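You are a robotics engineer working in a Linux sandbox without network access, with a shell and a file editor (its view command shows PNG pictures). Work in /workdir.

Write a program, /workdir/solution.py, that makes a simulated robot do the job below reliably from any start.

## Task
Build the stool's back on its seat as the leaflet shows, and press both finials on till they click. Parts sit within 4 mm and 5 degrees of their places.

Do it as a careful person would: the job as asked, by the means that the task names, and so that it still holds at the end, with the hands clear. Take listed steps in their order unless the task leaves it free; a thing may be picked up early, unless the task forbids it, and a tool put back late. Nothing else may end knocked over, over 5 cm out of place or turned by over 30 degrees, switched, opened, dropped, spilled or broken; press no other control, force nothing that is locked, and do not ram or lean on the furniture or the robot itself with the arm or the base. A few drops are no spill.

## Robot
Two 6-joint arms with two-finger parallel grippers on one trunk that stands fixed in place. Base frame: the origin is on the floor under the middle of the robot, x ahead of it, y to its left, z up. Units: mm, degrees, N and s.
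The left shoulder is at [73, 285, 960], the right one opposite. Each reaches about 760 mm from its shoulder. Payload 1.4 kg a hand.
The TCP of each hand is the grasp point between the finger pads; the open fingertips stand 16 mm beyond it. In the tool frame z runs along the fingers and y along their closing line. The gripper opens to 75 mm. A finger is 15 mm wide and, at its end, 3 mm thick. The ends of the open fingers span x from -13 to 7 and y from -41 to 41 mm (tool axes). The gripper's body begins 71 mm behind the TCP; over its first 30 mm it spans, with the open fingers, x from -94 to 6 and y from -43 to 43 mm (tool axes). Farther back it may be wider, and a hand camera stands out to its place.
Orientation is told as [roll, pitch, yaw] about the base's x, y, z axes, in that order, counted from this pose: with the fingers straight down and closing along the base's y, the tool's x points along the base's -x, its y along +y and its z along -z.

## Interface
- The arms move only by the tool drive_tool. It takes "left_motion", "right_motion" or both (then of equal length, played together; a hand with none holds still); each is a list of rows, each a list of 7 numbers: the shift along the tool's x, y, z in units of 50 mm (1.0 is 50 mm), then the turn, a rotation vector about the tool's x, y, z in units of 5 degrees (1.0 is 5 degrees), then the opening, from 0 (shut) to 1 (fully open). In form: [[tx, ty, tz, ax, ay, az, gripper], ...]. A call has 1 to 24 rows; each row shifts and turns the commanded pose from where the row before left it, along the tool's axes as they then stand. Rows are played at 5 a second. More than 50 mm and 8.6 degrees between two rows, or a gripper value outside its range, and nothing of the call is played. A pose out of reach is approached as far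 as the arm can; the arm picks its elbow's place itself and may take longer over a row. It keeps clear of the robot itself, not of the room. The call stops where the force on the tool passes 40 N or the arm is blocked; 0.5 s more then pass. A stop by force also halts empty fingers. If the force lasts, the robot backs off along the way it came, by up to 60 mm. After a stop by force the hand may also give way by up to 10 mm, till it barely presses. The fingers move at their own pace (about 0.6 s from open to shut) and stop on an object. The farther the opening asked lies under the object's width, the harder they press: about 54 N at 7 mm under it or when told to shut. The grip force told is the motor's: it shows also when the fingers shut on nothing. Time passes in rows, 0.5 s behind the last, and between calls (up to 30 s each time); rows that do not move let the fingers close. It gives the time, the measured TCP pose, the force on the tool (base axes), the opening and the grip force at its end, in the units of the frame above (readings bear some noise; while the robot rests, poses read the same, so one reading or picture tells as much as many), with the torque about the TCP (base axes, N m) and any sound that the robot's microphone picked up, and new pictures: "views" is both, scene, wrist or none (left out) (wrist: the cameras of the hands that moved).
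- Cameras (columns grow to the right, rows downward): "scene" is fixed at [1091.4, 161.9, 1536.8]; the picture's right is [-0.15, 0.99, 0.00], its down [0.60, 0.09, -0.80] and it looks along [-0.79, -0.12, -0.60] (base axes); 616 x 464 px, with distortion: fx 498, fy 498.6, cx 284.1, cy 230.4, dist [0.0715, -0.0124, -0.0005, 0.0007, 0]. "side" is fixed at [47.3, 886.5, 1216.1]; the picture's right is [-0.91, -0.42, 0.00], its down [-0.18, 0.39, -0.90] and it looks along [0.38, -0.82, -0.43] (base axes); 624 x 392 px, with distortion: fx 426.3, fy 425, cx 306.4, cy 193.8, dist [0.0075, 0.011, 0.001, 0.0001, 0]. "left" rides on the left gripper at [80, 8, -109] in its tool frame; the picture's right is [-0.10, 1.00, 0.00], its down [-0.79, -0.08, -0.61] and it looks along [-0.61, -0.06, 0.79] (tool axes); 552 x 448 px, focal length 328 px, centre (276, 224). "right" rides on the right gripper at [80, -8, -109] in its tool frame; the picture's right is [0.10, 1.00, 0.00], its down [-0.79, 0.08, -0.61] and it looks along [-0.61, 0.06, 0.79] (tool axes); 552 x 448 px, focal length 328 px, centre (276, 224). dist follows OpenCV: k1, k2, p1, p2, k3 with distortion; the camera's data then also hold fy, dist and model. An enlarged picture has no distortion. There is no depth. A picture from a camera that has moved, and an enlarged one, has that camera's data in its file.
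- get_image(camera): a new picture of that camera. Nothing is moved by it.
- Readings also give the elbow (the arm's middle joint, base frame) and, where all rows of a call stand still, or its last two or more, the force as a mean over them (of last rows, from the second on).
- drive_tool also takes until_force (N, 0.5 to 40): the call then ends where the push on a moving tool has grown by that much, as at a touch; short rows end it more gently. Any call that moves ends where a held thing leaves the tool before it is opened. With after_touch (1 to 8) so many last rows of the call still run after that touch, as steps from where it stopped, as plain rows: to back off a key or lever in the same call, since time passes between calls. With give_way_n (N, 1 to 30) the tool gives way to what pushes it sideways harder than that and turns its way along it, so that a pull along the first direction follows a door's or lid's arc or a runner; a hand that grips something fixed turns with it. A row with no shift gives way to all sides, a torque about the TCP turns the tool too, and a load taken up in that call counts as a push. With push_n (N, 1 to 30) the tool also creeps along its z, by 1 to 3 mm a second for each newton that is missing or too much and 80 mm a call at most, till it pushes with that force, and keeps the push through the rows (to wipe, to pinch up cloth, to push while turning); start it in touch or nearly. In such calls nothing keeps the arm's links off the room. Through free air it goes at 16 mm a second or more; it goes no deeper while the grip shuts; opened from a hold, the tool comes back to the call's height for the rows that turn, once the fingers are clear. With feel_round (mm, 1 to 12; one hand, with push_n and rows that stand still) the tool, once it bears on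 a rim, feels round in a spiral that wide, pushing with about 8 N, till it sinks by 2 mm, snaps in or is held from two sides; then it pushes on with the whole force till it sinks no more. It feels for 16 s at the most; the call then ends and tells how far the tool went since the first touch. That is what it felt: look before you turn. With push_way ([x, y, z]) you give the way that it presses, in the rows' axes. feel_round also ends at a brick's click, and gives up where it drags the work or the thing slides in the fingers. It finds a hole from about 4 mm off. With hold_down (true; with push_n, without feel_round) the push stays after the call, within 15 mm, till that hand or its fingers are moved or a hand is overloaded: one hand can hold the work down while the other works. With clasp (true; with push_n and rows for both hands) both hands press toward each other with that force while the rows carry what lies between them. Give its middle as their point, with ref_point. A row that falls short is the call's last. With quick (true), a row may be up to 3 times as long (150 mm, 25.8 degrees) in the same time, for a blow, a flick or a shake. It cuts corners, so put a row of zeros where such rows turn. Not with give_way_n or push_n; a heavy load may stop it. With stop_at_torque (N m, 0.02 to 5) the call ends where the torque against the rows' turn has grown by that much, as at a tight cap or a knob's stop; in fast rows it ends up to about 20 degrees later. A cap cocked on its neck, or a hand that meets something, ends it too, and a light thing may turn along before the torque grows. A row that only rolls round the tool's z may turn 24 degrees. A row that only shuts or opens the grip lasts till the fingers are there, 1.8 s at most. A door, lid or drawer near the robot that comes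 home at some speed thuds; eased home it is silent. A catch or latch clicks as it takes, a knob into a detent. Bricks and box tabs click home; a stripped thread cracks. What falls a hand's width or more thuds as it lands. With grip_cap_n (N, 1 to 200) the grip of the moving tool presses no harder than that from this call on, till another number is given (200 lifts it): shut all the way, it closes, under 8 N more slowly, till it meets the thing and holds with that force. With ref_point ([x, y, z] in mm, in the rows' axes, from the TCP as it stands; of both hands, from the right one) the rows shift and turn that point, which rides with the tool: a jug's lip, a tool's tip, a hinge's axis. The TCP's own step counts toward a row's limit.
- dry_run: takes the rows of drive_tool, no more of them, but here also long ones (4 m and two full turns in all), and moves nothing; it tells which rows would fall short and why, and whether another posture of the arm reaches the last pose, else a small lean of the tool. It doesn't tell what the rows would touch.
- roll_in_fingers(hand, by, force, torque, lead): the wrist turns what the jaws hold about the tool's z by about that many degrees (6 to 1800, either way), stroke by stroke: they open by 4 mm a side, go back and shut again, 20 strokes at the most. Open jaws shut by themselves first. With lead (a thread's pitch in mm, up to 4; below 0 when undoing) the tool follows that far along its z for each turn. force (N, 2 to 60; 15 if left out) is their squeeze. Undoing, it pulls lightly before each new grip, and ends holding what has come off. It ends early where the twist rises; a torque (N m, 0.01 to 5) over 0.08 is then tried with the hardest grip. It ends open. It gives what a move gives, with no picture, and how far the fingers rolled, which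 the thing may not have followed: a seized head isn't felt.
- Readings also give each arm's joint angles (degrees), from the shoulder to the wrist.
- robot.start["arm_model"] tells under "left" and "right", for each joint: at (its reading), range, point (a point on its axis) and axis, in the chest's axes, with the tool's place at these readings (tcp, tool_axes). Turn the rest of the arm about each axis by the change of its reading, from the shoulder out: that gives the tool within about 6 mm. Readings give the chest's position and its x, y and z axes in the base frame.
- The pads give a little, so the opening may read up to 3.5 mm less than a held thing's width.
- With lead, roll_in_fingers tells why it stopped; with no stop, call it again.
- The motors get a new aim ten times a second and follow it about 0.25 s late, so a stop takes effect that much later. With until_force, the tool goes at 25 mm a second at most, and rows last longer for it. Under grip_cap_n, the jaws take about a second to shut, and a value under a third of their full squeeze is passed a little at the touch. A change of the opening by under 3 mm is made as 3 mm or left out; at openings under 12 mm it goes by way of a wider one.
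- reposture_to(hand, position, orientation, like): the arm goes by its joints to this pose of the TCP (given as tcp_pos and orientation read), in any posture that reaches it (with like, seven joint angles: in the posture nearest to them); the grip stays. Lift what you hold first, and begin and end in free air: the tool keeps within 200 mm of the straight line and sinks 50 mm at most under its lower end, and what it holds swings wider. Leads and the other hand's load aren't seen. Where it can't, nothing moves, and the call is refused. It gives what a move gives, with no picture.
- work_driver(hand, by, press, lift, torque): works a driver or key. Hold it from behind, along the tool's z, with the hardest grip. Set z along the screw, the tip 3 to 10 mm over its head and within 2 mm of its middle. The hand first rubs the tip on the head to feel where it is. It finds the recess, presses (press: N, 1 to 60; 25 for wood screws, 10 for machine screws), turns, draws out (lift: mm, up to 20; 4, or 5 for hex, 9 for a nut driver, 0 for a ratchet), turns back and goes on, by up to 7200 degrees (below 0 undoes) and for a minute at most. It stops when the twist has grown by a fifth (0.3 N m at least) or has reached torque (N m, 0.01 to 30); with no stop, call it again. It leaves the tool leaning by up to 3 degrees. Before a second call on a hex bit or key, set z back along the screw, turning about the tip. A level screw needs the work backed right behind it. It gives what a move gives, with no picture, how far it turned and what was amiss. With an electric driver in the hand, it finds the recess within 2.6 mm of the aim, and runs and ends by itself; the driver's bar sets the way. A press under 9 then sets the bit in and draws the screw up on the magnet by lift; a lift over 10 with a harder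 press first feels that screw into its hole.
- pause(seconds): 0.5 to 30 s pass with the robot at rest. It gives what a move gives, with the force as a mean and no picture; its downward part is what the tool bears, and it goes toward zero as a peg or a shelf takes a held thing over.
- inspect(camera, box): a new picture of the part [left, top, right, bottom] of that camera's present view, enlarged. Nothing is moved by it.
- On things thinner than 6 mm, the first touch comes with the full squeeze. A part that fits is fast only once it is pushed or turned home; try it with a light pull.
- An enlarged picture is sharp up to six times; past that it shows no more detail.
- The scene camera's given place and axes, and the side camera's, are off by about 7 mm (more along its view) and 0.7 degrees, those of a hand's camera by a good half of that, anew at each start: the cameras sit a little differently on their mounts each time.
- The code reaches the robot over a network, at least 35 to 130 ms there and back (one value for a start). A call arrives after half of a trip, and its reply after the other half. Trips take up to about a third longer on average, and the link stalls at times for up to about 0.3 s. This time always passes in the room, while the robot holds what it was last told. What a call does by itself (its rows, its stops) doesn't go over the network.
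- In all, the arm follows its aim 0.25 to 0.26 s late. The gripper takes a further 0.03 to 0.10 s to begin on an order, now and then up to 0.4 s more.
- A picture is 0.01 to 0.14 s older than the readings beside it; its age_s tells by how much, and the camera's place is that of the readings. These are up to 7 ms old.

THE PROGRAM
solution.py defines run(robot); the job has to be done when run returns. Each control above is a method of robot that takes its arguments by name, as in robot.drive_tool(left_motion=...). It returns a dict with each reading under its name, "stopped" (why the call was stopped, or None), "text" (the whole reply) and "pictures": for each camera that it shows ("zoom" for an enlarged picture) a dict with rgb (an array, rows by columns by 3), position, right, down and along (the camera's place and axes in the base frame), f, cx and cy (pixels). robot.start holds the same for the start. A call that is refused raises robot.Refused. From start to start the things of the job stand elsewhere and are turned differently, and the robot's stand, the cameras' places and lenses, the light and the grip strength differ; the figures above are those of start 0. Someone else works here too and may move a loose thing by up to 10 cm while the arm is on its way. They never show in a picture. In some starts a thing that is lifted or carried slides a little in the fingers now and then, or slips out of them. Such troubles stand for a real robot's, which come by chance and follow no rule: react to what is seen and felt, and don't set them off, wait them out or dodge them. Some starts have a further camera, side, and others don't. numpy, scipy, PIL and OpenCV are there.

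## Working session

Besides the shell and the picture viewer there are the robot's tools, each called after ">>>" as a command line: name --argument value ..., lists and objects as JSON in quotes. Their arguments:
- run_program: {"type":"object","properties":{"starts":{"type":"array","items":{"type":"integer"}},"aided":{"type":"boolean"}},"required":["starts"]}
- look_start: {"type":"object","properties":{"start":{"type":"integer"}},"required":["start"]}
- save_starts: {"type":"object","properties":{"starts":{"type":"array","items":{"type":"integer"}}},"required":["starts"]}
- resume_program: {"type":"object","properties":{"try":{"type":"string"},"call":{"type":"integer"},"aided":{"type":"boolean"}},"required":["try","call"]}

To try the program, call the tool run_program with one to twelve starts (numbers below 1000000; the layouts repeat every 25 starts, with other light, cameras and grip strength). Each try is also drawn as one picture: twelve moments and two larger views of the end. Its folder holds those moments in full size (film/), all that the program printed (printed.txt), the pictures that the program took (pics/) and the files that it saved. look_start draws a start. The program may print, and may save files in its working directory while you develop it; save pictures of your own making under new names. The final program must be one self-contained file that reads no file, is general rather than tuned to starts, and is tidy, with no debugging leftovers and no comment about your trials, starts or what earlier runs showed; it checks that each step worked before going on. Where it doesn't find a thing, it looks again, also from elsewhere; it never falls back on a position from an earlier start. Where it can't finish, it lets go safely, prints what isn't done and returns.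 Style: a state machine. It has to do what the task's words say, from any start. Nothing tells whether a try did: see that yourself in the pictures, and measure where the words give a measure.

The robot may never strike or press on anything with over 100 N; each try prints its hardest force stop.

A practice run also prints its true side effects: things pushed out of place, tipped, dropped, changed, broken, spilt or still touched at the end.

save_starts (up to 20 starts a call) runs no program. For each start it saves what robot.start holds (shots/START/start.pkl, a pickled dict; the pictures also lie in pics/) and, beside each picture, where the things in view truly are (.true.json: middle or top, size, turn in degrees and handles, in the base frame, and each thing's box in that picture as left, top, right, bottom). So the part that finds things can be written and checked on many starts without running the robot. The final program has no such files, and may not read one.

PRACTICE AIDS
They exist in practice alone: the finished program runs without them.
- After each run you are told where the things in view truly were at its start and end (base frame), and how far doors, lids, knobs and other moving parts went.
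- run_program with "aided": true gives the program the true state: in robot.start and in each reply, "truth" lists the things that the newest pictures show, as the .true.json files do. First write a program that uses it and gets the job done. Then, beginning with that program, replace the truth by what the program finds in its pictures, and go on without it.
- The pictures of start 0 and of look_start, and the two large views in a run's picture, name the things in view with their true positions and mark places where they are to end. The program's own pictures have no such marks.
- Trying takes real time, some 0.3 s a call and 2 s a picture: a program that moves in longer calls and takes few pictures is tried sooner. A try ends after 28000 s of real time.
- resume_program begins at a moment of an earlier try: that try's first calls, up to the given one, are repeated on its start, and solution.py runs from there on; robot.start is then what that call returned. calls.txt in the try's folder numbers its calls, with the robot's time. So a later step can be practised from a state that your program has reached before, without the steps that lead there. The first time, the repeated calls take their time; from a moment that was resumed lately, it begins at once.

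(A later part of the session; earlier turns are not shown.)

```bash
cd /workdir && wc src/*.py && cat src/a_arm.py
```

```text
  507  3027 24691 src/a_arm.py
  225  1473 12123 src/b_see.py
  330  2634 19580 src/c_parts.py
  161   941  8575 src/d_bench.py
  124   595  7468 src/dbg.py
  140   977  7897 src/e_plan.py
  399  2058 19252 src/f_job.py
 1886 11705 99586 total
"""Builds the stool's back: six spindles, two posts, the rail and two finials.

Places are in the seat's frame (mm, degrees): the origin is the middle of the arc of holes, on the
seat's top, and x points to the arc's crown. The holes also serve as the pattern on which each arm
learns how far its readings are off. Parts are found by fitting their outlines to the pictures of
the two hand cameras.
"""

from collections import Counter
from contextlib import suppress

import cv2
import numpy as np
from scipy.spatial.distance import cdist
from scipy.spatial.transform import Rotation


class Trouble(Exception):
    """A step did not work; the state machine decides what follows."""


# ---------------------------------------------------------------------------------------- geometry

UP = np.array([0.0, 0.0, 1.0])
CHANCE = np.random.default_rng(1)


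def norm(vectors):
    return np.linalg.norm(vectors, axis=-1)


def unit(vectors):
    return vectors / (norm(vectors)[..., None] + 1e-12)


def heading(degrees):
    angle = np.radians(degrees)
    return np.stack([np.cos(angle), np.sin(angle), 0 * angle], -1)


def bearing(vectors):
    return np.degrees(np.arctan2(vectors[..., 1], vectors[..., 0]))


def wrap(degrees):
    return (degrees + 180) % 360 - 180


def frame(origin=(0, 0, 0), turn=(0, 0, 0), axes=None):
    """4 x 4 poses from origins and either rotation vectors or axes (columns)."""
    if axes is None:
        turn = np.asarray(turn, float)
        axes = Rotation.from_rotvec(np.radians(turn.reshape(-1, 3))).as_matrix().reshape(turn.shape + (3,))
    origin = np.asarray(origin, float)
    pose = np.zeros(np.broadcast_shapes(origin.shape[:-1], axes.shape[:-2]) + (4, 4))
    pose[..., :3, :3], pose[..., :3, 3], pose[..., 3, 3] = axes, origin, 1
    return pose


def place(pose):
    return pose[..., :3, 3]


def turn_of(pose):
    return Rotation.from_matrix(pose[..., :3, :3]).as_rotvec(degrees=True)


def inverse(pose):
    return np.linalg.inv(pose)


def apply(pose, points):
    return points @ np.swapaxes(pose[..., :3, :3], -1, -2) + place(pose)[..., None, :]


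def at(pose, point):
    return pose[..., :3, :3] @ np.asarray(point, float) + place(pose)


def lean(pose):
    return np.degrees(np.arccos(np.clip(pose[..., 2, 2], -1, 1)))


def spun(yaw):
    return frame(turn=np.multiply.outer(yaw, UP))


def hand_pose(point, yaw, tilt):
    """The fingers point down, raised by tilt toward the heading yaw."""
    return frame(point) @ spun(yaw) @ frame(turn=np.multiply.outer(180 - np.asarray(tilt), [0, 1, 0]))


def moved_balls(pose, balls):
    """Balls are rows of x, y, z and radius."""
    centres = apply(pose, balls[:, :3])
    return np.concatenate([centres, np.broadcast_to(balls[:, 3:], centres.shape[:-1] + (1,))], -1)


# -------------------------------------------------------------------------------------------- arms

JOINT_LOW = np.array([-148.0, -88, 17, -88, 2, -118])
JOINT_HIGH = np.array([173.0, 118, 175, 88, 178, 118])
FRICTION = np.array([0.22, 1.25, 0.65, 0.75, 0.55, 0.55])  # how far a sliding joint trails its aim
LEAST_SLIDE = np.array([0.55, 0.8, 0.8, 0.8, 0.9, 0.9])   # a way that surely takes up a joint's play
STIFFNESS = np.array([24.0, 24, 24, 3, 3, 3])              # N mm for a degree, a degree
FULL_OPENING = 75.0
BACK_OFF = 50.0                                            # how far from a grasp the hand takes its last look
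TABLE = -28.0
FINGERTIP = np.array([6.0, 0.0, 15.5])                    # the corner that the hand's camera sees
SHOULDERS = {"left": np.array([60.0, 300, 960]), "right": np.array([60.0, -300, 960])}
FIRST_LOOK = np.array([430.0, 50, 770])                   # the middle of the bench, in the base frame

# An arm's errors: joint zeros, its place, the camera's shift and turn, sag and play of the joints.
ZERO, SHIFT, LENS_SHIFT, LENS_TURN, SAG, PLAY = (slice(*ends) for ends in
                                                 [(0, 6), (6, 9), (9, 12), (12, 15), (15, 18), (18, 24)])
ERROR_SPREAD = np.r_[[2.0] * 6, [18.0] * 3, [4.0] * 3, [0.45] * 3, 0.6, 0.6, 0.3, [0.08] * 6]
VIEW_SPREAD = np.r_[[0.08] * 6, [0.4] * 3, np.zeros(15)]  # what changes from picture to picture
USUAL_PLAY = -np.array([0.1, 0.05, 0.0, 0.05, 0.1, 0.1])

FINGER_SHAPE = np.array([  # x, z and thickness, in the tool's frame
    [3, 13, 4], [-3, 13, 4], [-9, 7, 4], [3, 2, 5], [-15, -3, 5], [2, -12, 7], [-10, -15, 7], [-24, -17, 7],
    [0, -28, 12], [-18, -32, 12], [-35, -32, 11], [-2, -45, 17], [-25, -50, 17], [-50, -50, 15],
    [-4, -61, 21], [-30, -62, 21], [-55, -62, 21], [-78, -63, 18]], float)
PALM_BALLS = np.array([[x, y, -87, 18] for x in (-78, -44, -10) for y in (-30, 0, 30)]
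                      + [[-44, 0, -125, 32], [-44, 0, -160, 36], [-85, 0, -175, 40]], float)


def hand_balls(opening, lens=(80, 0, -109)):
    """The hand and its camera as balls in the tool's frame; the two fingers come first, row by row."""
    x, z, thickness = np.repeat(FINGER_SHAPE, 2, 0).T
    y = (opening + thickness) / 2 * np.tile([1, -1], len(FINGER_SHAPE))
    camera = np.add(lens, [3, 0, -4])
    stalk = [np.r_[camera + share * (np.array([-14, 0, -140]) - camera), 7] for share in (0.3, 0.55)]
    return np.vstack([np.c_[x, y, z, thickness / 2], PALM_BALLS, np.r_[camera, 17], *stalk])


def chain(side, joints):
    """The tool's pose and the shoulder, elbow and wrist, measured from the arm's foot."""
    q = np.moveaxis(np.radians(joints), -1, 0)[..., None]
    out = heading(joints[..., 0] * side)
    across = np.cross(UP, out)

    def pitched(angle):
        return np.sin(angle) * out + np.cos(angle) * UP

    shoulder = 20 * out
    elbow = shoulder + 264 * pitched(q[1])
    wrist = elbow + 245 * pitched(q[1] + q[2]) + 60 * pitched(q[1] + q[2] - np.pi / 2)
    pitch = q[1] + q[2] + q[3]
    under = pitched(pitch + np.pi / 2)
    z = np.sin(q[4]) * pitched(pitch) + side * np.cos(q[4]) * across
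    x = np.cos(q[5]) * under + side * np.sin(q[5]) * np.cross(z, under)
    tcp = wrist + 74 * pitched(pitch) + 166.3 * z + 44 * x
    return frame(tcp, axes=np.stack([x, np.cross(z, x), z], -1)), (shoulder, elbow, wrist)


def unchain(side, pose):
    """Joint angles for poses measured from the arm's foot; NaN where they are out of reach."""
    x, z = pose[..., :3, 0], pose[..., :3, 2]
    knuckle = place(pose) - 166.3 * z - 44 * x
    out = heading(bearing(knuckle))
    pitch = np.arctan2((z * out).sum(-1), z[..., 2]) % (2 * np.pi)
    reach = (knuckle * out).sum(-1) - 20 - 74 * np.sin(pitch)
    rise = knuckle[..., 2] - 74 * np.cos(pitch)
    forearm = np.hypot(245, 60)
    with np.errstate(invalid="ignore"):
        bend = np.arccos((reach ** 2 + rise ** 2 - 264 ** 2 - forearm ** 2) / (2 * 264 * forearm))
    lift = np.arctan2(reach, rise) - np.arctan2(forearm * np.sin(bend), 264 + forearm * np.cos(bend))
    elbow = bend + np.arctan2(60, 245)
    under = np.cos(pitch)[..., None] * out - np.sin(pitch)[..., None] * UP
    swivel = np.arccos(np.clip(side * (z * np.cross(UP, out)).sum(-1), -1, 1))
    roll = np.arctan2((x * np.cross(z, under)).sum(-1), (x * under).sum(-1))
    swing = np.radians(bearing(out))
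    return np.degrees(np.stack([swing * side, lift, elbow, pitch - lift - elbow, swivel, roll * side], -1))


def room(joints):
    """Degrees left to the nearest joint limit; negative where the pose is out of reach."""
    return np.nan_to_num(np.minimum(joints - JOINT_LOW, JOINT_HIGH - joints).min(-1), nan=-99)


def weight_on(joints):
    """The share of their greatest load that the three pitching joints bear."""
    levers = np.sin(np.radians(np.cumsum(joints[..., 1:4], -1)))
    return levers @ np.array([[0.46, 0, 0], [0.4, 0.75, 0], [0.14, 0.25, 1]])


def read_pose(reply, name):
    axes = Rotation.from_euler("xyz", reply[name + "_orientation"], degrees=True).as_matrix()
    return frame(reply[name + "_tcp_pos"], axes=axes * [-1, 1, -1])


def picture_pose(picture):
    axes = np.array([picture["right"], picture["down"], picture["along"]]).T
    return frame(picture["position"], axes=Rotation.from_matrix(axes).as_matrix())


class Arm:
    """One arm: what it reads, how far that is off, and its motions, which are planned in joint angles."""

    def __init__(self, robot, name):
        self.robot, self.name = robot, name
        self.side = 1 if name == "right" else -1
        self.mount = inverse(read_pose(robot.start, name)) @ picture_pose(robot.start["pictures"][name])
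        self.expected = np.zeros(len(ERROR_SPREAD))
        self.expected[SHIFT], self.expected[PLAY] = SHOULDERS[name] - FIRST_LOOK, USUAL_PLAY
        self.spread = ERROR_SPREAD.copy()
        self.error, self.doubt = self.expected.copy(), np.diag(self.spread ** 2)
        self.sightings, self.white, self.learnt = [], np.ones(3), False
        self.play, self.bias = np.zeros(6), np.zeros(6)
        self.load, self.ahead = np.zeros((0, 4)), np.zeros((0, 6))  # balls in the hand; postures soon to be taken
        self.joints, self.heard = None, ""
        self.read(robot.start)
        self.aim, self.opening = self.joints, min(self.width, FULL_OPENING)

    def read(self, reply):
        joints = self.joints_at(read_pose(reply, self.name))
        if np.isnan(joints).any():
            joints = np.delete(np.array(reply[self.name + "_joint angles"], float), 2)
        if self.joints is not None:
            self.play = np.clip(self.play + (joints - self.joints) / 0.15, -1, 1)
        self.joints, self.width, self.reply = joints, reply[self.name + "_width"], reply
        self.heard += str(reply.get("heard") or "")

    def joints_at(self, reading):
        return unchain(self.side, frame(-SHOULDERS[self.name]) @ reading)

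    def true_joints(self, joints, play, error):
        sag = np.insert(weight_on(joints) * error[..., SAG], [0, 3, 3], 0, -1)
        return joints + error[..., ZERO] + sag + play * error[..., PLAY]

    def pose_at(self, joints, play=0, error=None):
        """The tool's true pose at these readings."""
        error = self.error if error is None else error
        return frame(error[..., SHIFT]) @ chain(self.side, self.true_joints(joints, play, error))[0]

    def lens(self, error=None):
        """The camera's true pose on the tool."""
        error = self.error if error is None else error
        return frame(turn=error[..., LENS_TURN]) @ frame(error[..., LENS_SHIFT]) @ self.mount

    @property
    def pose(self):
        return self.pose_at(self.joints, self.play)

    @property
    def foot(self):
        return self.error[SHIFT]

    @property
    def gape(self):
        return max(self.opening, self.width)

    @property
    def empty(self):
        return self.width < 5

    def solve(self, pose):
        """The readings at which the tool truly has this pose."""
        true = unchain(self.side, frame(-self.foot) @ pose)
        first = true - self.error[ZERO]
        return first + true - self.true_joints(first, 0, self.error)

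    def line(self, start, end, step=8.0):
        """Joint angles along a straight way between two poses."""
        turn = turn_of(end @ inverse(start))
        count = int(max(norm(place(end) - place(start)) / step, norm(turn) / 3)) + 2
        shares = np.linspace(0, 1, count)[:, None]
        axes = frame(turn=shares * turn)[:, :3, :3] @ start[:3, :3]
        return self.solve(frame(place(start) + shares * (place(end) - place(start)), axes=axes))

    def balls(self, joints, opening=None, laden=True):
        """The hand (fingers first), what it holds and the arm, as balls."""
        hand = hand_balls(self.gape if opening is None else opening, place(self.lens()))
        hand = np.vstack([hand, self.load]) if laden else hand
        pose, (shoulder, elbow, wrist) = chain(self.side, self.true_joints(joints, 0, self.error))
        links = np.stack([(shoulder + 2 * elbow) / 3] + [elbow + (wrist - elbow) * k / 5 for k in range(6)], -2)
        links = np.concatenate([links, np.full(links.shape[:-1] + (1,), 45.0)], -1)
        return np.concatenate([moved_balls(pose, hand), links], -2) + np.r_[self.foot, 0]

    def screen(self):
        """The hand as balls that cover all it hides from a camera."""
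        balls = self.balls(self.joints, laden=False)
        balls[:2 * len(FINGER_SHAPE), 3] += 4
        return balls

    def play_rows(self, aims, **options):
        """Sends joint aims, one a row, as the tool's own steps."""
        aims = np.clip(aims, JOINT_LOW + 0.5, JOINT_HIGH - 0.5)
        for first in range(0, len(aims), 24):
            part = aims[first:first + 24]
            poses = chain(self.side, np.vstack([self.aim, part]))[0]
            steps = inverse(poses[:-1]) @ poses[1:]
            rows = np.c_[place(steps) / 50, turn_of(steps) / 5, np.full(len(part), self.opening / FULL_OPENING)]
            self.read(self.robot.drive_tool(**{self.name + "_motion": rows.tolist()}, **options))
            self.aim = part[-1]
            if self.reply["stopped"]:
                self.aim = self.joints
                raise Trouble(f"the {self.name} arm was stopped: {self.reply['stopped']}")
            if "out of reach" in self.reply["text"]:
                return self.stand()

    def stand(self):
        """Makes the measured pose the commanded one; after a row has fallen short, the latter is not known."""
        position, orientation, joints = (self.reply[f"{self.name}_{key}"] for key in ("tcp_pos", "orientation", "joint angles"))
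        self.aim = self.joints
        self.read(self.robot.reposture_to(hand=self.name, position=position, orientation=orientation, like=joints))

    def paced(self, waypoints, speed):
        """Rows that pass the waypoints at up to speed (mm a row), easing in and out."""
        dense = np.vstack([np.linspace(a, b, 12) for a, b in zip(waypoints[:-1], waypoints[1:])])
        poses = chain(self.side, dense)[0]
        steps = inverse(poses[:-1]) @ poses[1:]
        way = np.r_[0, np.cumsum(np.maximum(norm(place(steps)), 5.5 * norm(turn_of(steps))) + 1e-6)]
        count = int(way[-1] / speed) + 3
        paces = np.minimum(1, np.minimum(np.arange(count) + 1, count - np.arange(count)) / 3)
        marks = np.cumsum(paces) / paces.sum() * way[-1]
        return np.stack([np.interp(marks, way, column) for column in dense.T], -1)

    def drag(self, way):
        return self.bias + FRICTION * np.clip(way / 0.4, -1, 1)

    def sweep(self, waypoints, speed=38):
        """A quick move through free air."""
        ways, self.bias = np.diff(np.vstack([self.joints, waypoints]), axis=0), 0.5 * self.bias
        rows = self.paced(np.vstack([self.aim, waypoints + self.bias + 0.6 * (self.drag(ways) - self.bias)]), speed)
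        self.play_rows(rows)
        self.read(self.robot.pause(seconds=1.0))
        if abs(self.joints - waypoints[-1]).max() > 6:
            self.stand()
            raise Trouble(f"the {self.name} arm has not arrived")

    def glide(self, path, speed=10, **options):
        """A slow move that keeps close to its path, because the joints' friction is allowed for."""
        if room(path).min() < 1:
            raise Trouble(f"the {self.name} arm cannot reach along the way")
        rows = self.paced(path, speed)
        ahead = np.vstack([rows[1:], rows[-1:]]) - np.vstack([path[:1], rows[:-1]])
        aims = rows + self.drag(ahead * len(rows) * 0.5)
        self.play_rows(np.vstack([self.paced(np.array([self.aim, aims[0]]), 30), aims[1:], aims[-1], aims[-1]]), **options)

    def glide_to(self, pose, speed=10, **options):
        self.glide(self.line(self.pose_at(self.joints), pose), speed, **options)

    def approach(self, pose, back, tolerance, points=((0, 0, 0),), tries=3):
        """Comes to a pose from the offset back with all joints sliding; again till the tool's points are in line."""
        goal, start, points = self.solve(pose), self.solve(frame(back) @ pose), np.array(points, float)
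        if min(room(goal), room(start)) < 1:
            raise Trouble(f"the {self.name} arm cannot reach the place")
        way = np.where(goal - start > -0.3, 1, -1) * np.maximum(abs(goal - start), LEAST_SLIDE)
        for _ in range(tries):
            run_up = goal - way + self.drag(-way)
            slide = np.linspace(goal - way, goal, 7) + self.drag(way)
            self.play_rows(np.vstack([self.paced(np.array([self.aim, run_up]), 20), run_up, slide, slide[[-1, -1]]]))
            self.bias = np.clip(self.bias + 0.5 * np.clip(goal - self.joints, -1.2, 1.2), -1.5, 1.5)
            misses = apply(self.pose_at(self.joints), points) - apply(pose, points)
            if norm(misses - 0.7 * np.outer(misses @ unit(back), unit(back))).max() < tolerance:
                break

    def shift(self, way, speed=10):
        self.glide_to(frame(way) @ self.pose_at(self.joints), speed)

    def leave(self, ways, speed):
        """Moves straight by the first of these ways that is within reach."""
        pose = self.pose_at(self.joints)
        paths = [self.line(pose, frame(way) @ pose) for way in ways]
        self.glide(next((path for path in paths if room(path).min() >= 1), paths[0]), speed)

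    def rise(self, height):
        self.leave([height * UP, 0.6 * height * UP, 0.3 * height * UP], 7)

    def back_off(self):
        self.leave([-BACK_OFF * self.pose[:3, 2], -0.6 * BACK_OFF * self.pose[:3, 2], BACK_OFF * UP], 12)

    def bend(self, joints, force):
        """How far the joints' aims must lie beyond these angles for the hand to push straight down with force."""
        heights = place(self.pose_at(joints + np.vstack([np.zeros(6), 0.1 * np.eye(6)])))[:, 2]
        return -force * (heights[1:] - heights[0]) / 0.1 / STIFFNESS

    def sink(self, pose, force, **options):
        """Lowers the hand to a pose against a drag that grows to force; unforeseen, that would bend it off its line."""
        path = self.line(self.pose_at(self.joints), pose, 3)
        self.glide(path + np.outer(np.linspace(-0.35, 1, len(path)).clip(0), self.bend(path[-1], force)), 5, **options)

    def lean_on(self, rest, force):
        """Pushes down with force on what the hand touches at the joint angles rest."""
        bend = self.bend(rest, force)
        self.play_rows(self.paced(np.array([self.aim, rest + bend + self.drag(bend)]), 6))

    def grip(self, opening):
        self.opening = opening
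        self.play_rows(np.tile(self.aim, (3, 1)), grip_cap_n=200)


# ------------------------------------------------------------------------------------ free space

def box(low, high, rounding=0.0):
    """An upright box between two corners, with rounded upright edges."""
    return np.array(low, np.float32), np.array(high, np.float32), rounding


def box_distance(points, boxes, reach=80.0):
    x, y, z = np.ascontiguousarray(points.reshape(-1, 3).T, np.float32)
    least = np.full(len(x), reach, np.float32)
    for low, high, rounding in boxes:
        near = np.flatnonzero((z < high[2] + reach) & (x > low[0] - reach) & (x < high[0] + reach)
                              & (y > low[1] - reach) & (y < high[1] + reach))
        along, across, rise = (np.maximum(low[k] - way[near], way[near] - high[k]) for k, way in enumerate((x, y, z)))
        least[near] = np.minimum(least[near], outside(outside(along + rounding, across + rounding) - rounding, rise))
    return least.reshape(points.shape[:-1])


def outside(a, b):
    """The distance from a corner, given the distances from its two faces."""
    return np.sqrt(np.maximum(a, 0) ** 2 + np.maximum(b, 0) ** 2) + np.minimum(np.maximum(a, b), 0)


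def ball_distance(points, groups, reach=80.0):
    flat = points.reshape(-1, 3)
    x, y, z = np.ascontiguousarray(flat.T, np.float32)
    least = np.full(len(flat), reach)
    for balls in groups:
        low, high = (balls[:, :3] - balls[:, 3:]).min(0) - reach, (balls[:, :3] + balls[:, 3:]).max(0) + reach
        near = np.flatnonzero((x > low[0]) & (x < high[0]) & (y > low[1]) & (y < high[1]) & (z > low[2]) & (z < high[2]))
        for some in np.array_split(near, len(near) // 30000 + 1):
            least[some] = np.minimum(least[some], (cdist(flat[some], balls[:, :3]) - balls[:, 3]).min(1))
    return least.reshape(points.shape[:-1])


class Space:
    """What stands in the arms' way, and ways round it."""

    MARGIN = 28.0

    def __init__(self, arms):
        self.arms, self.boxes, self.things = arms, {}, {}

    def ground(self, points):
        """The height of the top on which something would lie at each point."""
        heights = np.full(points.shape[:-1], -np.inf)
        for low, high, rounding in self.boxes.values():
            if high[2] <= 0:
                over = box_distance(points * [1, 1, 0] + high * UP, [(low, high, rounding)]) <= 0
                heights = np.where(over, np.maximum(heights, high[2]), heights)
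        return heights

    def in_sight(self, eye, points, screens, ignore=()):
        """Whether nothing lies between the eye and each point; screens are further groups of balls."""
        ways = eye[..., None, :] - points
        marks = np.minimum(np.r_[2, 6, np.arange(11, 130, 5), np.arange(130, 400, 12)], norm(ways)[..., None] - 30)
        samples = points[..., None, :] + marks[..., None] * unit(ways)[..., None, :]
        boxes = [each for name, each in self.boxes.items() if not name.startswith("unseen")]
        things = [balls * [1, 1, 1, 0.8] for name, balls in self.things.items() if name not in ignore]
        return ((box_distance(samples, boxes, 1.0).min(-1) > -1)
                & (ball_distance(samples[..., 2:, :], screens + things, 1.0).min(-1) > 0))

    def gap(self, balls, ignore=()):
        """For each set of balls that lies on a top, its distance from what stands beside it."""
        things = [thing for name, thing in self.things.items() if name not in ignore]
        boxes = [each for name, each in self.boxes.items() if name not in ("table", "unseen left", "unseen right")]
        to_boxes = box_distance(balls[..., :3], boxes)
        to_boxes[self.ground(balls[..., :3]) > TABLE] = np.inf
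        return (np.minimum(to_boxes, ball_distance(balls[..., :3], things)) - balls[..., 3]).min(-1)

    def clearance(self, arm, joints, opening=None, ignore=(), laden=True):
        """For each set of joint angles, the gap between the arm and what is nearest."""
        balls = arm.balls(joints, opening, laden)
        plinth = box(*(arm.foot - SHOULDERS[arm.name] + np.array([[-200, -500, 0], [168, 500, 915]])))
        column = box(arm.foot - [62, 62, 70], arm.foot + [62, 62, 70], 62)
        boxes = [plinth, column] + [each for name, each in self.boxes.items() if name not in ignore]
        groups = [other.balls(posture) + [0, 0, 0, 20] for other in self.arms
                  if other is not arm and other.name not in ignore for posture in (other.joints, *other.ahead)]
        groups += [thing for name, thing in self.things.items() if name not in ignore]
        to_boxes = box_distance(balls[..., :3], boxes) - balls[..., 3]
        to_boxes[..., :10] *= 3  # the fingertips may come close to a top
        return np.minimum(to_boxes, ball_distance(balls[..., :3], groups) - balls[..., 3]).min(-1)

    def route(self, arm, goal):
        """Waypoints to the goal: straight if that is clear, else the shortest clear detour."""
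        ends = np.array([arm.joints, goal])
        poses, end_gaps = arm.pose_at(ends), self.clearance(arm, ends)

        def slack(vias):
            joints = arm.paced(np.vstack([ends[0], *vias, goal]), 22)
            from_ends = norm(place(arm.pose_at(joints))[:, None] - place(poses))
            need = np.minimum((end_gaps - 3 + 0.15 * from_ends).min(1), self.MARGIN)
            return (self.clearance(arm, joints) - need).min()

        def length(vias):
            return (norm(np.diff(np.vstack([ends[0], *vias, goal]), axis=0) * [8, 8, 6, 3, 3, 1.5])).sum()

        detours = [np.zeros((0, 6))]
        for scale in (20, 40, 70, 100, 140, 180, 230):
            for _ in range(30):
                shifts = scale * (CHANCE.normal(size=(2, 3)) * 0.35 + UP * CHANCE.uniform(0, 1.4, (2, 1)))
                shifts += unit(arm.foot - place(poses)) * scale * CHANCE.uniform(0, 1.2, (2, 1))
                vias = arm.solve(frame(shifts) @ poses)
                vias = vias[(room(vias) > 4) & (CHANCE.random(2) < 0.85)]
                detours += [vias] if len(vias) else []
        best = -np.inf, None
        for vias in sorted(detours, key=length):
            best = max(best, (slack(vias), vias), key=lambda pair: pair[0])
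            if best[0] >= 0:
                break
        if best[0] < -0.4 * self.MARGIN:
            raise Trouble(f"the {arm.name} arm finds no clear way")
        return np.vstack([best[1], goal])
```

```bash
cd /workdir && cat src/e_plan.py
```

```text
# ---------------------------------------------------------------------------------------- planning

SPARE = 26.0      # how much wider than a part the fingers open
LIFT = 45.0


class Goal:
    """A place in the finished back.

    Its part first meets the others at entry above it; the points marks must be in line by then. The mates
    are shapes that stand in place before it, each with the doubt about its pose.
    """

    def __init__(self, name, part, origin, entry, tolerance=1.2, marks=((0, 0, 0),), mates=()):
        self.name, self.part, self.pose = name, part, frame(origin)
        self.entry, self.tolerance, self.marks, self.mates = entry, tolerance, np.array(marks, float), mates

    def holds(self, pose):
        """Whether a part with this pose sits in this place."""
        return norm(apply(pose, self.marks) - apply(self.pose, self.marks)).max() < 3.5 and lean(pose) < 4.5


POST_HOLES = {"left": 7, "right": 0}
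PEG_GOALS = {hole: Goal(f"spindle {hole}", SPINDLE, HOLES[hole] - 20 * UP, 20) for hole in range(6, 0, -1)}
PEG_GOALS.update({hole: Goal(f"{side} post", POST, HOLES[hole] - 20 * UP, 20) for side, hole in POST_HOLES.items()})
ALL_PEGS = joined([(goal.part, goal.pose) for goal in PEG_GOALS.values()])
RAIL_GOAL = Goal("rail", RAIL, 130 * UP, 44, 2.2, HOLES[[0, 7]], [(ALL_PEGS, [2, 2, 1.5, 0.25, 0.25, 0.25])])
FINIAL_GOALS = [Goal(f"{side} finial", FINIAL, HOLES[hole] + 162 * UP, 12,
                     mates=[(ALL_PEGS, [2, 2, 0.8, 0.25, 0.25, 0.25]),
                            (joined([(PIN, frame(HOLES[hole] + 160 * UP))]), [1.5, 1.5, 0.5, 0, 0, 0])])
                for side, hole in POST_HOLES.items()]
GOALS = [*PEG_GOALS.values(), RAIL_GOAL, *FINIAL_GOALS]


class Piece:
    """One of the parts on the bench, where it was last seen."""

    def __init__(self, name, part, pose):
        self.name, self.part, self.pose = name, part, pose
        self.fresh = False    # whether it has been seen closely since the last move

    @property
    def racked(self):
        return self.part in (SPINDLE, POST) and lean(self.pose) < 35 and norm(place(self.pose)) > 170


class Move:
    """One carry: an arm takes a piece with the hand at a pose and brings it to a stop or, with none, to the goal."""

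    def __init__(self, cost, piece, goal, arm, hand, grasp, stop):
        self.cost, self.piece, self.goal, self.arm, self.stop = cost, piece, goal, arm, stop
        self.hand, self.grasp, self.failures = hand, grasp, 0


class Planner:
    """Chooses arms and grasps, and stops at which a part is put down and taken anew."""

    STOP_COST = 14.0

    def __init__(self, space):
        self.space = space

    def rate(self, arm, piece, poses, grasps, rise=LIFT):
        """For each pose of the piece and each grasp, the cost (infinite where it cannot be done) and the hand's pose."""
        twins = [piece.part.twins(pose, (0, -12, 12) if len(poses) == 1 else (0,)) for pose in poses]
        hands = np.concatenate(twins)[:, None] @ grasps
        able = (abs(hands[..., 2, 1]) < 0.35) & (hands[..., 2, 2] < 0.1)
        joints = arm.solve(np.array([hands[able], frame(rise * UP) @ hands[able], hands[able] @ frame([0, 0, -BACK_OFF])]))
        rooms, gaps = room(joints).min(0), np.full(able.sum(), -99.0)
        gaps[rooms > 4] = self.space.clearance(arm, joints[:, rooms > 4], piece.part.width + SPARE,
                                               ignore=[piece.name, "left", "right"], laden=False).min(0)
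        strain = ((joints[0, :, 4] - 90) / 40) ** 2 + ((20 - rooms).clip(0) / 6) ** 2 + ((14 - gaps).clip(0) / 4) ** 2
        strain += norm(place(hands[able]) - arm.foot) / 200 + 40 * (gaps < 2)
        costs = np.full(able.shape, np.inf)
        costs[able] = np.where(gaps > -6, strain + (hands[able][:, 2, 1] / 0.2) ** 2, np.inf)
        ends = np.cumsum([len(each) for each in twins])
        best = np.array([first + costs[first:last].argmin(0) for first, last in zip(np.r_[0, ends], ends)])
        return costs[best, np.arange(len(grasps))], hands[best, np.arange(len(grasps))]

    def stops(self, piece):
        """Free places to put the piece down, and their costs: the rail beside the seat, the others on it."""
        part = piece.part
        if part is RAIL:
            x, y, yaws = combinations([-20, 15, 50], np.sign(at(piece.pose, part.middle)[1]) * np.array([335, 375]), range(0, 360, 15))
        elif part is FINIAL:
            x, y, yaws = combinations([-112, -70], [-105, -35, 35, 105], range(0, 360, 20))
        else:
            x, y, yaws = combinations([-40], [-55, 0, 55], range(0, 360, 20))
        poses = frame(np.c_[x, y, 0 * x + TABLE * (part is RAIL)]) @ spun(yaws) @ part.lying
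        if part is FINIAL:
            poses = np.vstack([poses, frame(np.c_[x, y, 0 * x][yaws == 0])])
        gaps = self.space.gap(moved_balls(poses, part.balls), [piece.name])
        costs = ((45 - gaps).clip(0) / 15) ** 2 + (part is FINIAL) * (place(poses)[:, 0] + 120) / 25
        return poses[gaps > 18], costs[gaps > 18]

    def best_move(self, piece, goal, with_stops):
        """The first move of the cheapest way to the goal; its cost is infinite where there is none."""
        part, arms, tables = piece.part, self.space.arms, []
        stops, stop_costs = self.stops(piece) if with_stops else (np.zeros((0, 4, 4)), np.zeros(0))
        for arm in arms:
            first, hands = self.rate(arm, piece, [piece.pose], part.grasps)
            last = self.rate(arm, piece, [goal.pose], part.grasps, goal.entry + 25)[0] + part.last_grasp_costs
            worth_trying = np.union1d(*(np.argsort(costs[0] + part.grasp_costs)[:30] for costs in (first, last)))
            if part.turned:
                worth_trying = np.union1d(worth_trying, np.flatnonzero(part.grasp_costs < 2.5))
            between = np.full((len(stops), len(part.grasps)), np.inf)
            if len(stops):
                between[:, worth_trying] = self.rate(arm, piece, stops, part.grasps[worth_trying])[0]
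            taking = np.vstack([first, between]) + part.grasp_costs
            if part is FINIAL:  # it goes on its pin only after standing upright, which leaves no doubt about its axis
                taking[np.ix_(lean(np.array([piece.pose, *stops])) > 35, np.isfinite(part.last_grasp_costs))] = np.inf
            tables.append((taking, np.vstack([between, last]), hands[0]))
        to_go = np.r_[np.full(len(stops), np.inf), 0]
        for _ in range(3):
            onward = [(taking[1:] + (putting + to_go[:, None]).min(0)).min(1) for taking, putting, _ in tables]
            to_go[:-1] = np.min(onward, 0) + stop_costs + self.STOP_COST
        totals = np.array([taking[0] + putting + to_go[:, None] for taking, putting, _ in tables])
        which, stop, grasp = np.unravel_index(totals.argmin(), totals.shape)
        return Move(totals.min(), piece, goal, arms[which], tables[which][2][grasp], part.grasps[grasp], [*stops, None][stop])

    def plan(self, pieces, goals):
        """The best next move for any of these pieces and goals, or None."""
        for with_stops, limit in ((False, 24), (True, np.inf)):
            move = min((self.best_move(piece, goal, with_stops) for piece in pieces for goal in goals), key=lambda move: move.cost)
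            if move.cost < limit:
                return move
        return None

    def ease(self, piece):
        return min((self.rate(arm, piece, [piece.pose], piece.part.grasps)[0] + piece.part.grasp_costs).min()
                   for arm in self.space.arms)

    def gets_shut_in(self, piece):
        """Whether the piece is easier to take now than with the rack empty and the back built."""
        things, now = self.space.things, self.ease(piece)
        self.space.things = {goal.name: moved_balls(goal.pose, goal.part.balls) for goal in GOALS}
        later, self.space.things = self.ease(piece), things
        return now + 1.5 < later
```

```bash
cd /workdir && head -c 29000 src/f_job.py
```

```text
# ----------------------------------------------------------------------------------- state machine

SEARCH_SPOTS = [(x, y) for x in (-100, 70, 230) for y in (-450, -220, 0, 330) if x < 200 or y < 100]
CLICK = "snap"


class Job:
    """Each state is a method that returns the next state; a Trouble leads to recover."""

    def __init__(self, robot):
        self.bench = Bench(robot)
        self.space, self.planner = self.bench.space, Planner(self.bench.space)
        self.views, self.loose, self.placed = [], [], {}
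        self.piece_count, self.rack_places, self.early = 0, [], []
        self.piece = self.move = self.in_hand = self.target = None
        self.lost_at, self.searches = ARC_MIDDLE, Counter()
        self.setbacks, self.anchor = 0, self.find_seat  # the anchor is the state at which work begins anew

    def run(self, state):
        while state is not None:
            try:
                state = state()
            except (Trouble, self.bench.robot.Refused) as trouble:
                print(trouble)
                self.setbacks += 1
                state = self.recover if self.setbacks < 12 else self.give_up

    # ---- what is known

    @property
    def open_goals(self):
        """The goals that may be worked on now: the next one, or both finials."""
        goals = [goal for goal in GOALS if goal not in self.placed]
        return goals if goals and goals[0].part is FINIAL else goals[:1]

    @property
    def missing(self):
        """The kind of part to search for, if any: one that is needed now, or that was not searched for yet."""
        known = Counter(piece.part for piece in self.loose)
        for part, count in Counter(goal.part for goal in GOALS if goal not in self.placed).items():
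            if known[part] < count and (not self.searches[part] or (part is self.open_goals[0].part and not known[part])):
                return part
        return None

    def note(self, piece, pose):
        piece.pose = pose
        self.space.things[piece.name] = moved_balls(pose, piece.part.balls)

    def add(self, part, pose):
        self.piece_count += 1
        piece = Piece(f"{part.name} no. {self.piece_count}", part, pose)
        self.loose.append(piece)
        self.note(piece, pose)
        return piece

    def forget(self, piece):
        self.loose.remove(piece)
        self.space.things.pop(piece.name, None)
        self.lost_at, self.searches[piece.part] = at(piece.pose, piece.part.middle), 0

    def book(self, piece, goal):
        self.note(piece, goal.pose)
        self.loose.remove(piece)
        self.placed[goal], self.setbacks = piece, 0

    def is_new(self, part, pose, ignore=None):
        """Whether no known piece is in this place."""
        others = [balls for name, balls in self.space.things.items() if name != ignore]
        return np.median(ball_distance(apply(pose, part.balls[:, :3]), others)) > 4

    # ---- states: getting to know the bench

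    def find_seat(self):
        self.views, self.anchor = [self.bench.find_seat()], self.learn
        return self.learn

    def learn(self):
        for arm in self.bench.arms:
            if not arm.learnt:
                self.bench.park(self.bench.other(arm))
                self.views += self.bench.learn_arm(arm)
        self.anchor = self.survey
        return self.survey

    def survey(self):
        for part, pose in self.bench.survey(self.views):
            self.add(part, pose).fresh = True
            self.rack_places.append(pose)
        for part, count, views in ((RAIL, 1, self.views[-7:]), (FINIAL, 2, self.views)):
            for pose, _ in find_lying(part, views, *WORK_AREA):
                if count and self.is_new(part, pose):
                    self.add(part, pose)
                    count -= 1
        del self.space.boxes["unseen left"], self.space.boxes["unseen right"]
        self.views, self.anchor = [], self.choose
        self.early = [piece for piece in self.loose if piece.part is FINIAL and self.planner.gets_shut_in(piece)]
        return self.choose

    def choose(self):
        """Picks the next piece and its move."""
        if not self.open_goals:
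            return self.finish
        if self.missing:
            return self.search
        self.early = [piece for piece in self.early if piece in self.loose]
        goals = FINIAL_GOALS if self.early else self.open_goals
        pieces = self.early[:1] or [piece for piece in self.loose if piece.part is goals[0].part]
        pieces = [piece for piece in pieces if not piece.racked][:1] or pieces
        fresh = [piece for piece in pieces if piece.fresh]
        if not fresh:
            self.piece = pieces[0]
            return self.look
        if goals[0].part is not FINIAL and goals[0].holds(fresh[0].pose):
            self.book(fresh[0], goals[0])
            return self.choose
        self.move = self.planner.plan(fresh, goals)
        if self.move is None:
            self.early = []
            for piece in pieces:
                piece.fresh = False
            self.loose.append(self.loose.pop(self.loose.index(pieces[0])))
            raise Trouble(f"no way was found to move a {goals[0].part.name}")
        self.piece = self.move.piece
        return self.take

    def look(self):
        """Looks closely at a loose piece, which may have been moved."""
        piece, part = self.piece, self.piece.part
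        middle, points = at(piece.pose, part.middle), apply(piece.pose, part.balls[:, :3] + 6 * UP)
        elevation, distance, turns = {FINIAL: (64, 250, [0]), RAIL: (62, 420, [0])}.get(part, (52, 330, [-25, 25]))
        aside = (0, 20, -20)[self.setbacks % 3]
        views = [self.bench.look_down(middle, turn + aside, elevation, distance, see=points, ignore=[piece.name]) for turn in turns]
        views = [view for view in views if view]
        if not views:
            self.forget(piece)
            raise Trouble(f"the {part.name} cannot be looked at")
        pose, quality = settle(part, views, piece.pose)
        if quality < CERTAIN:
            others = [pair for pair in find_lying(part, views, middle[:2] - 170, middle[:2] + 170)
                      if self.is_new(part, pair[0], piece.name)]
            pose, quality = max([(pose, quality)] + others, key=lambda pair: pair[1])
        if quality < SURE:
            self.forget(piece)
            raise Trouble(f"the {part.name} is not where it was")
        piece.fresh = norm(at(pose, part.middle) - middle) < 45
        self.note(piece, pose)
        return self.choose

    def search(self):
        """Looks over the bench for a missing piece, place by place, and from another side each time."""
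        part = self.missing
        if self.searches[part] > 3:
            print(f"a {part.name} was not found")
            return self.give_up
        turn = (0, 35, -35, 15)[self.searches[part]]
        for spot in [self.lost_at[:2]] + sorted(SEARCH_SPOTS, key=lambda spot: norm(spot - self.lost_at[:2])):
            view = self.bench.look_down(np.r_[spot, TABLE], turn, 62, 430)
            found = find_lying(part, [view], *WORK_AREA) if view else []
            if view and part in (SPINDLE, POST):
                upright = self.rack_places + [goal.pose for goal in PEG_GOALS.values()]
                found += [settle(part, [view], pose, 10) for pose in upright
                          if self.is_new(part, pose) and share_shown(part, view, pose) > 0.5]
            for pose, quality in sorted(found, key=lambda pair: -pair[1]):
                if quality > (SURE + CERTAIN) / 2 and self.is_new(part, pose):
                    self.add(part, pose)
                    return self.choose
        self.searches[part] += 1
        return self.choose

    # ---- the piece in the hand

    def hold(self, in_hand):
        self.in_hand = in_hand
        self.move.arm.load = np.zeros((0, 4)) if in_hand is None else moved_balls(in_hand, self.piece.part.balls)

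    @property
    def held_pose(self):
        return self.move.arm.pose_at(self.move.arm.joints) @ self.in_hand

    @property
    def height(self):
        """How far the held piece is above its target."""
        return (at(self.held_pose, self.piece.part.middle) - at(self.target, self.piece.part.middle))[2]

    def hand_for(self, rise):
        """The hand's pose that holds the piece at this height over its target."""
        return frame(rise * UP) @ self.target @ inverse(self.in_hand)

    def carry(self, poses, rise):
        """Takes the held piece to rise above the first of these poses at which the hand can put it down."""
        arm = self.move.arm
        for pose in poses:
            cost, hand = self.planner.rate(arm, self.piece, [pose], inverse(self.in_hand)[None], rise)
            if np.isfinite(cost[0, 0]):
                self.target = hand[0, 0] @ self.in_hand
                return self.bench.travel(arm, self.hand_for(rise))
        raise Trouble(f"the {self.piece.part.name} cannot be put there as it is held")

    def measure(self, views, doubt):
        """Finds how the held piece sits in the hand; it may have slid."""
        arm, part = self.move.arm, self.piece.part
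        if arm.empty:
            raise Trouble(f"the {part.name} has slipped out")
        about = frame(place(arm.pose)) @ spun(bearing(arm.pose[:3, 1]) - 90)
        spread = np.array([1.5, 1.2, 1.5, 0.5, 3 if part is FINIAL else 1, 0 if part.turned else 0.6])
        pose, quality = fit(part, views, self.held_pose, spread * [doubt, 1, doubt, 1.5, doubt, 1.5], about)
        if quality < (SURE + CERTAIN) / 2:
            pose, quality = max((pose, quality), fit(part, views, self.held_pose, spread * [6, 1.5, 6, 3, 8, 3], about, 28),
                                key=lambda pair: pair[1])
        if quality < PLAIN:
            raise Trouble(f"the held {part.name} is not seen")
        self.hold(inverse(arm.pose_at(arm.joints)) @ pose)

    def let_go(self):
        arm, piece = self.move.arm, self.piece
        arm.grip(piece.part.width + SPARE)
        self.hold(None)
        self.note(piece, self.target)
        arm.back_off()

    def last_look(self):
        """Where the hand's camera sees the piece; pegs in the rack are first placed by all of them together."""
        piece, part, pose = self.piece, self.piece.part, self.piece.pose
        group = [each for each in self.loose if each.racked] if piece.racked else [piece]
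        view = self.bench.picture(self.move.arm, ignore=[each.name for each in group])
        spread = {FINIAL: [5, 5, 1.5, 0, 0, 0], RAIL: [5, 5, 1.5, 0.4, 0.4, 1.5]}.get(part, [5, 5, 1.5, 0.5, 0.5, 2.5])
        if piece.racked:
            pegs = joined([(each.part, each.pose) for each in group])
            pose = fit(pegs, [view], np.eye(4), [6, 6, 2.5, 0.3, 0.3, 0.7], frame(at(pose, part.middle)))[0] @ pose
            spread = [0.8, 0.8, 0.3, 0.4, 0.4, 0]
        pose, quality = fit(part, [view], pose, spread)
        if quality < (PLAIN if piece.racked else SURE):
            raise Trouble(f"the {part.name} is not seen in front of the hand")
        return pose

    def post_observer(self):
        """Sets the other hand's camera where it sees the piece meet its mate from the side."""
        arm, goal = self.move.arm, self.move.goal
        observer, marks = self.bench.other(arm), apply(goal.pose, goal.marks) + goal.entry * UP
        middle, observer.opening = marks.mean(0), FULL_OPENING
        behind = bearing(place(arm.pose @ arm.lens()) - middle)
        azimuth = min(behind + 75, behind - 75, key=lambda side: abs(wrap(side - bearing(observer.foot - middle))))
        see = (marks[:, None] + np.outer([1, 8, 20, 35], UP)).reshape(-1, 3)
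        wishes = [(middle + 40 * heading(0), bearing(observer.foot - middle), 28, 430)] if goal is RAIL_GOAL else []
        wishes += [(middle + 25 * UP, azimuth, 22, 290), (middle + 25 * UP, bearing(observer.foot - middle), 30, 330)]
        ahead = arm.solve(np.array([self.hand_for(0), self.hand_for(0) @ frame([0, 0, -BACK_OFF])]))
        arm.ahead = ahead[room(ahead) > 0]
        try:
            if not any(self.bench.go_look(observer, *wish, above=13, see=see) for wish in wishes):
                raise Trouble("the other camera finds no place to watch from")
        finally:
            arm.ahead = ahead[:0]

    def both_views(self, pose):
        """Views of the piece near this pose by both hands, each tied to what the piece is to meet."""
        arm, piece, goal = self.move.arm, self.piece, self.move.goal
        marks, balls = apply(goal.pose, goal.marks) + goal.entry * UP, moved_balls(pose, piece.part.balls)
        around = np.vstack([marks - (60 if goal.mates else 20) * UP, balls[:, :3]])
        views = [self.bench.picture(arm, ignore=[piece.name]), self.bench.picture(self.bench.other(arm), around, [piece.name])]
        for view in views:
            if not goal.mates:
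                register(view, [hole for hole, each in PEG_GOALS.items() if each not in self.placed], least=1)
            view.screens.append(balls + [0, 0, 0, 3])
            for mate, spread in goal.mates:
                found, quality = fit(mate, [view], np.eye(4), spread, frame(marks.mean(0)))
                if quality > PLAIN:
                    view.correction = inverse(found) @ view.correction
            view.screens.pop()
        return views

    # ---- states: moving a piece

    def take(self):
        piece, part, arm, hand = self.piece, self.piece.part, self.move.arm, self.move.hand
        arm.opening, piece.fresh = part.width + SPARE, False
        self.bench.travel(arm, hand @ frame([0, 0, -BACK_OFF]))
        hand = self.last_look() @ inverse(piece.pose) @ hand
        arm.glide_to(hand @ frame([0, 0, -12]), 16)
        arm.approach(hand, -12 * hand[:3, 2], 1.8, tries=2)
        arm.grip(0)
        if not -5.5 < arm.width - part.width < (11 if part is FINIAL else 3):
            raise Trouble(f"the {part.name} was not gripped")
        off = inverse(arm.pose_at(arm.joints)) @ hand
        self.hold(frame(place(off) * [1, 0, 1], turn_of(off) * [0, 1, 0]) @ inverse(self.move.grasp))
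        del self.space.things[piece.name]
        arm.rise(LIFT)
        return self.fit_in if self.move.stop is None else self.set_down

    def set_down(self):
        """Puts the piece down at a stop, to take it anew."""
        arm, piece = self.move.arm, self.piece
        stops, costs = self.planner.stops(piece)
        self.carry([self.move.stop] * (self.move.stop is not None) + list(stops[np.argsort(costs)]), 30)
        arm.glide_to(self.hand_for(-2), 6)
        for _ in range(2):
            if self.height > 0.5:
                arm.shift(-5 * UP, 4)
        self.let_go()
        self.early = [other for other in self.early if other is not piece]
        self.loose.insert(0, self.loose.pop(self.loose.index(piece)))
        return self.choose

    def fit_in(self):
        """Lines the piece up over its place with both cameras and lowers it, again if it does not go in."""
        arm, goal = self.move.arm, self.move.goal
        self.carry([goal.pose], goal.entry + 25)
        self.post_observer()
        self.measure(self.both_views(self.held_pose), 2.5)
        for attempt in range(10):
            arm.approach(self.hand_for(goal.entry + 6), 18 * UP, 0.75 * goal.tolerance, apply(self.in_hand, goal.marks))
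            self.measure(self.both_views(self.held_pose), 1)
            misses = apply(self.held_pose, goal.marks) - apply(goal.pose, goal.marks)
            if norm(misses[:, :2]).max() > goal.tolerance * (1 + attempt / 5) or lean(self.held_pose) > 2 + 4 * (goal.part is FINIAL):
                continue
            arm.sink(self.hand_for(0), 1.5, grip_cap_n=goal.part.light_grip)
            depth, aside = goal.entry - self.height, norm((place(arm.pose) - place(self.hand_for(0)))[:2])
            if depth > 0.35 * goal.entry and aside < 0.45 * depth:
                return self.press if goal.part is FINIAL else self.check
            arm.grip(0)
            arm.glide_to(self.hand_for(goal.entry + 12), 6)
        raise Trouble(f"the {goal.name} does not go in")

    def press(self):
        """Pushes the finial down, harder and harder, till it clicks."""
        arm = self.move.arm
        rest, arm.heard = arm.joints, ""
        with suppress(Trouble):
            for force in range(10, 35, 4):
                if CLICK not in arm.heard:
                    arm.lean_on(rest, force)
        with suppress(Trouble):
            arm.lean_on(rest, 0)
        if CLICK not in arm.heard:
            raise Trouble("the finial does not click")
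        self.book(self.piece, self.move.goal)
        self.let_go()
        return self.choose

    def check(self):
        """Lets go and makes sure that the piece sits in its place."""
        piece, goal = self.piece, self.move.goal
        self.let_go()
        spread = [1.5, 1.5, 5, 1.5, 1.5, 0 if piece.part.turned else 0.7]
        pose, quality = fit(piece.part, self.both_views(self.target), self.target, spread, frame(at(goal.pose, goal.marks.mean(0))))
        if quality < PLAIN or not goal.holds(pose):
            self.note(piece, pose)
            raise Trouble(f"the {goal.name} does not sit right")
        self.book(piece, goal)
        return self.choose

    # ---- states: setbacks and the end

    def recover(self):
        """Brings the hands into free air. A held piece gets one more try, then it is put down; a lost one is searched for."""
        reply = self.bench.robot.pause(seconds=1.0)
        for arm in self.bench.arms:
            arm.read(reply)
        if self.in_hand is not None and self.move.arm.empty:
            self.piece.pose = self.held_pose
            self.forget(self.piece)
            self.hold(None)
        if self.in_hand is not None:
            self.move.failures += 1
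            self.move.arm.grip(0)
            if self.space.clearance(self.move.arm, self.move.arm.joints) < 15:
                self.move.arm.rise(LIFT)
            return self.fit_in if self.move.stop is None and self.move.failures < 2 else self.set_down
        for arm in self.bench.arms:
            if self.space.clearance(arm, arm.joints) < 15 or arm.opening == 0:
                arm.grip(max(arm.opening, min(arm.width + SPARE, FULL_OPENING)))
                arm.back_off()
        return self.anchor

    def give_up(self):
        print("not done:", ", ".join(goal.name for goal in GOALS if goal not in self.placed))
        if self.in_hand is not None:
            with suppress(Trouble, self.bench.robot.Refused):
                self.set_down()
        if self.in_hand is not None:
            self.target = self.held_pose
            with suppress(Trouble, self.bench.robot.Refused):
                balls = moved_balls(self.target, self.piece.part.balls)
                self.move.arm.shift((self.space.ground(balls[:, :3]) + balls[:, 3] - balls[:, 2]).max() * UP, 6)
            with suppress(Trouble, self.bench.robot.Refused):
                self.let_go()
        return self.finish

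    def finish(self):
        for arm in self.bench.arms:
            with suppress(Trouble, self.bench.robot.Refused):
                self.bench.park(arm)
        return None


def run(robot):
    job = Job(robot)
    job.run(job.find_seat)
```

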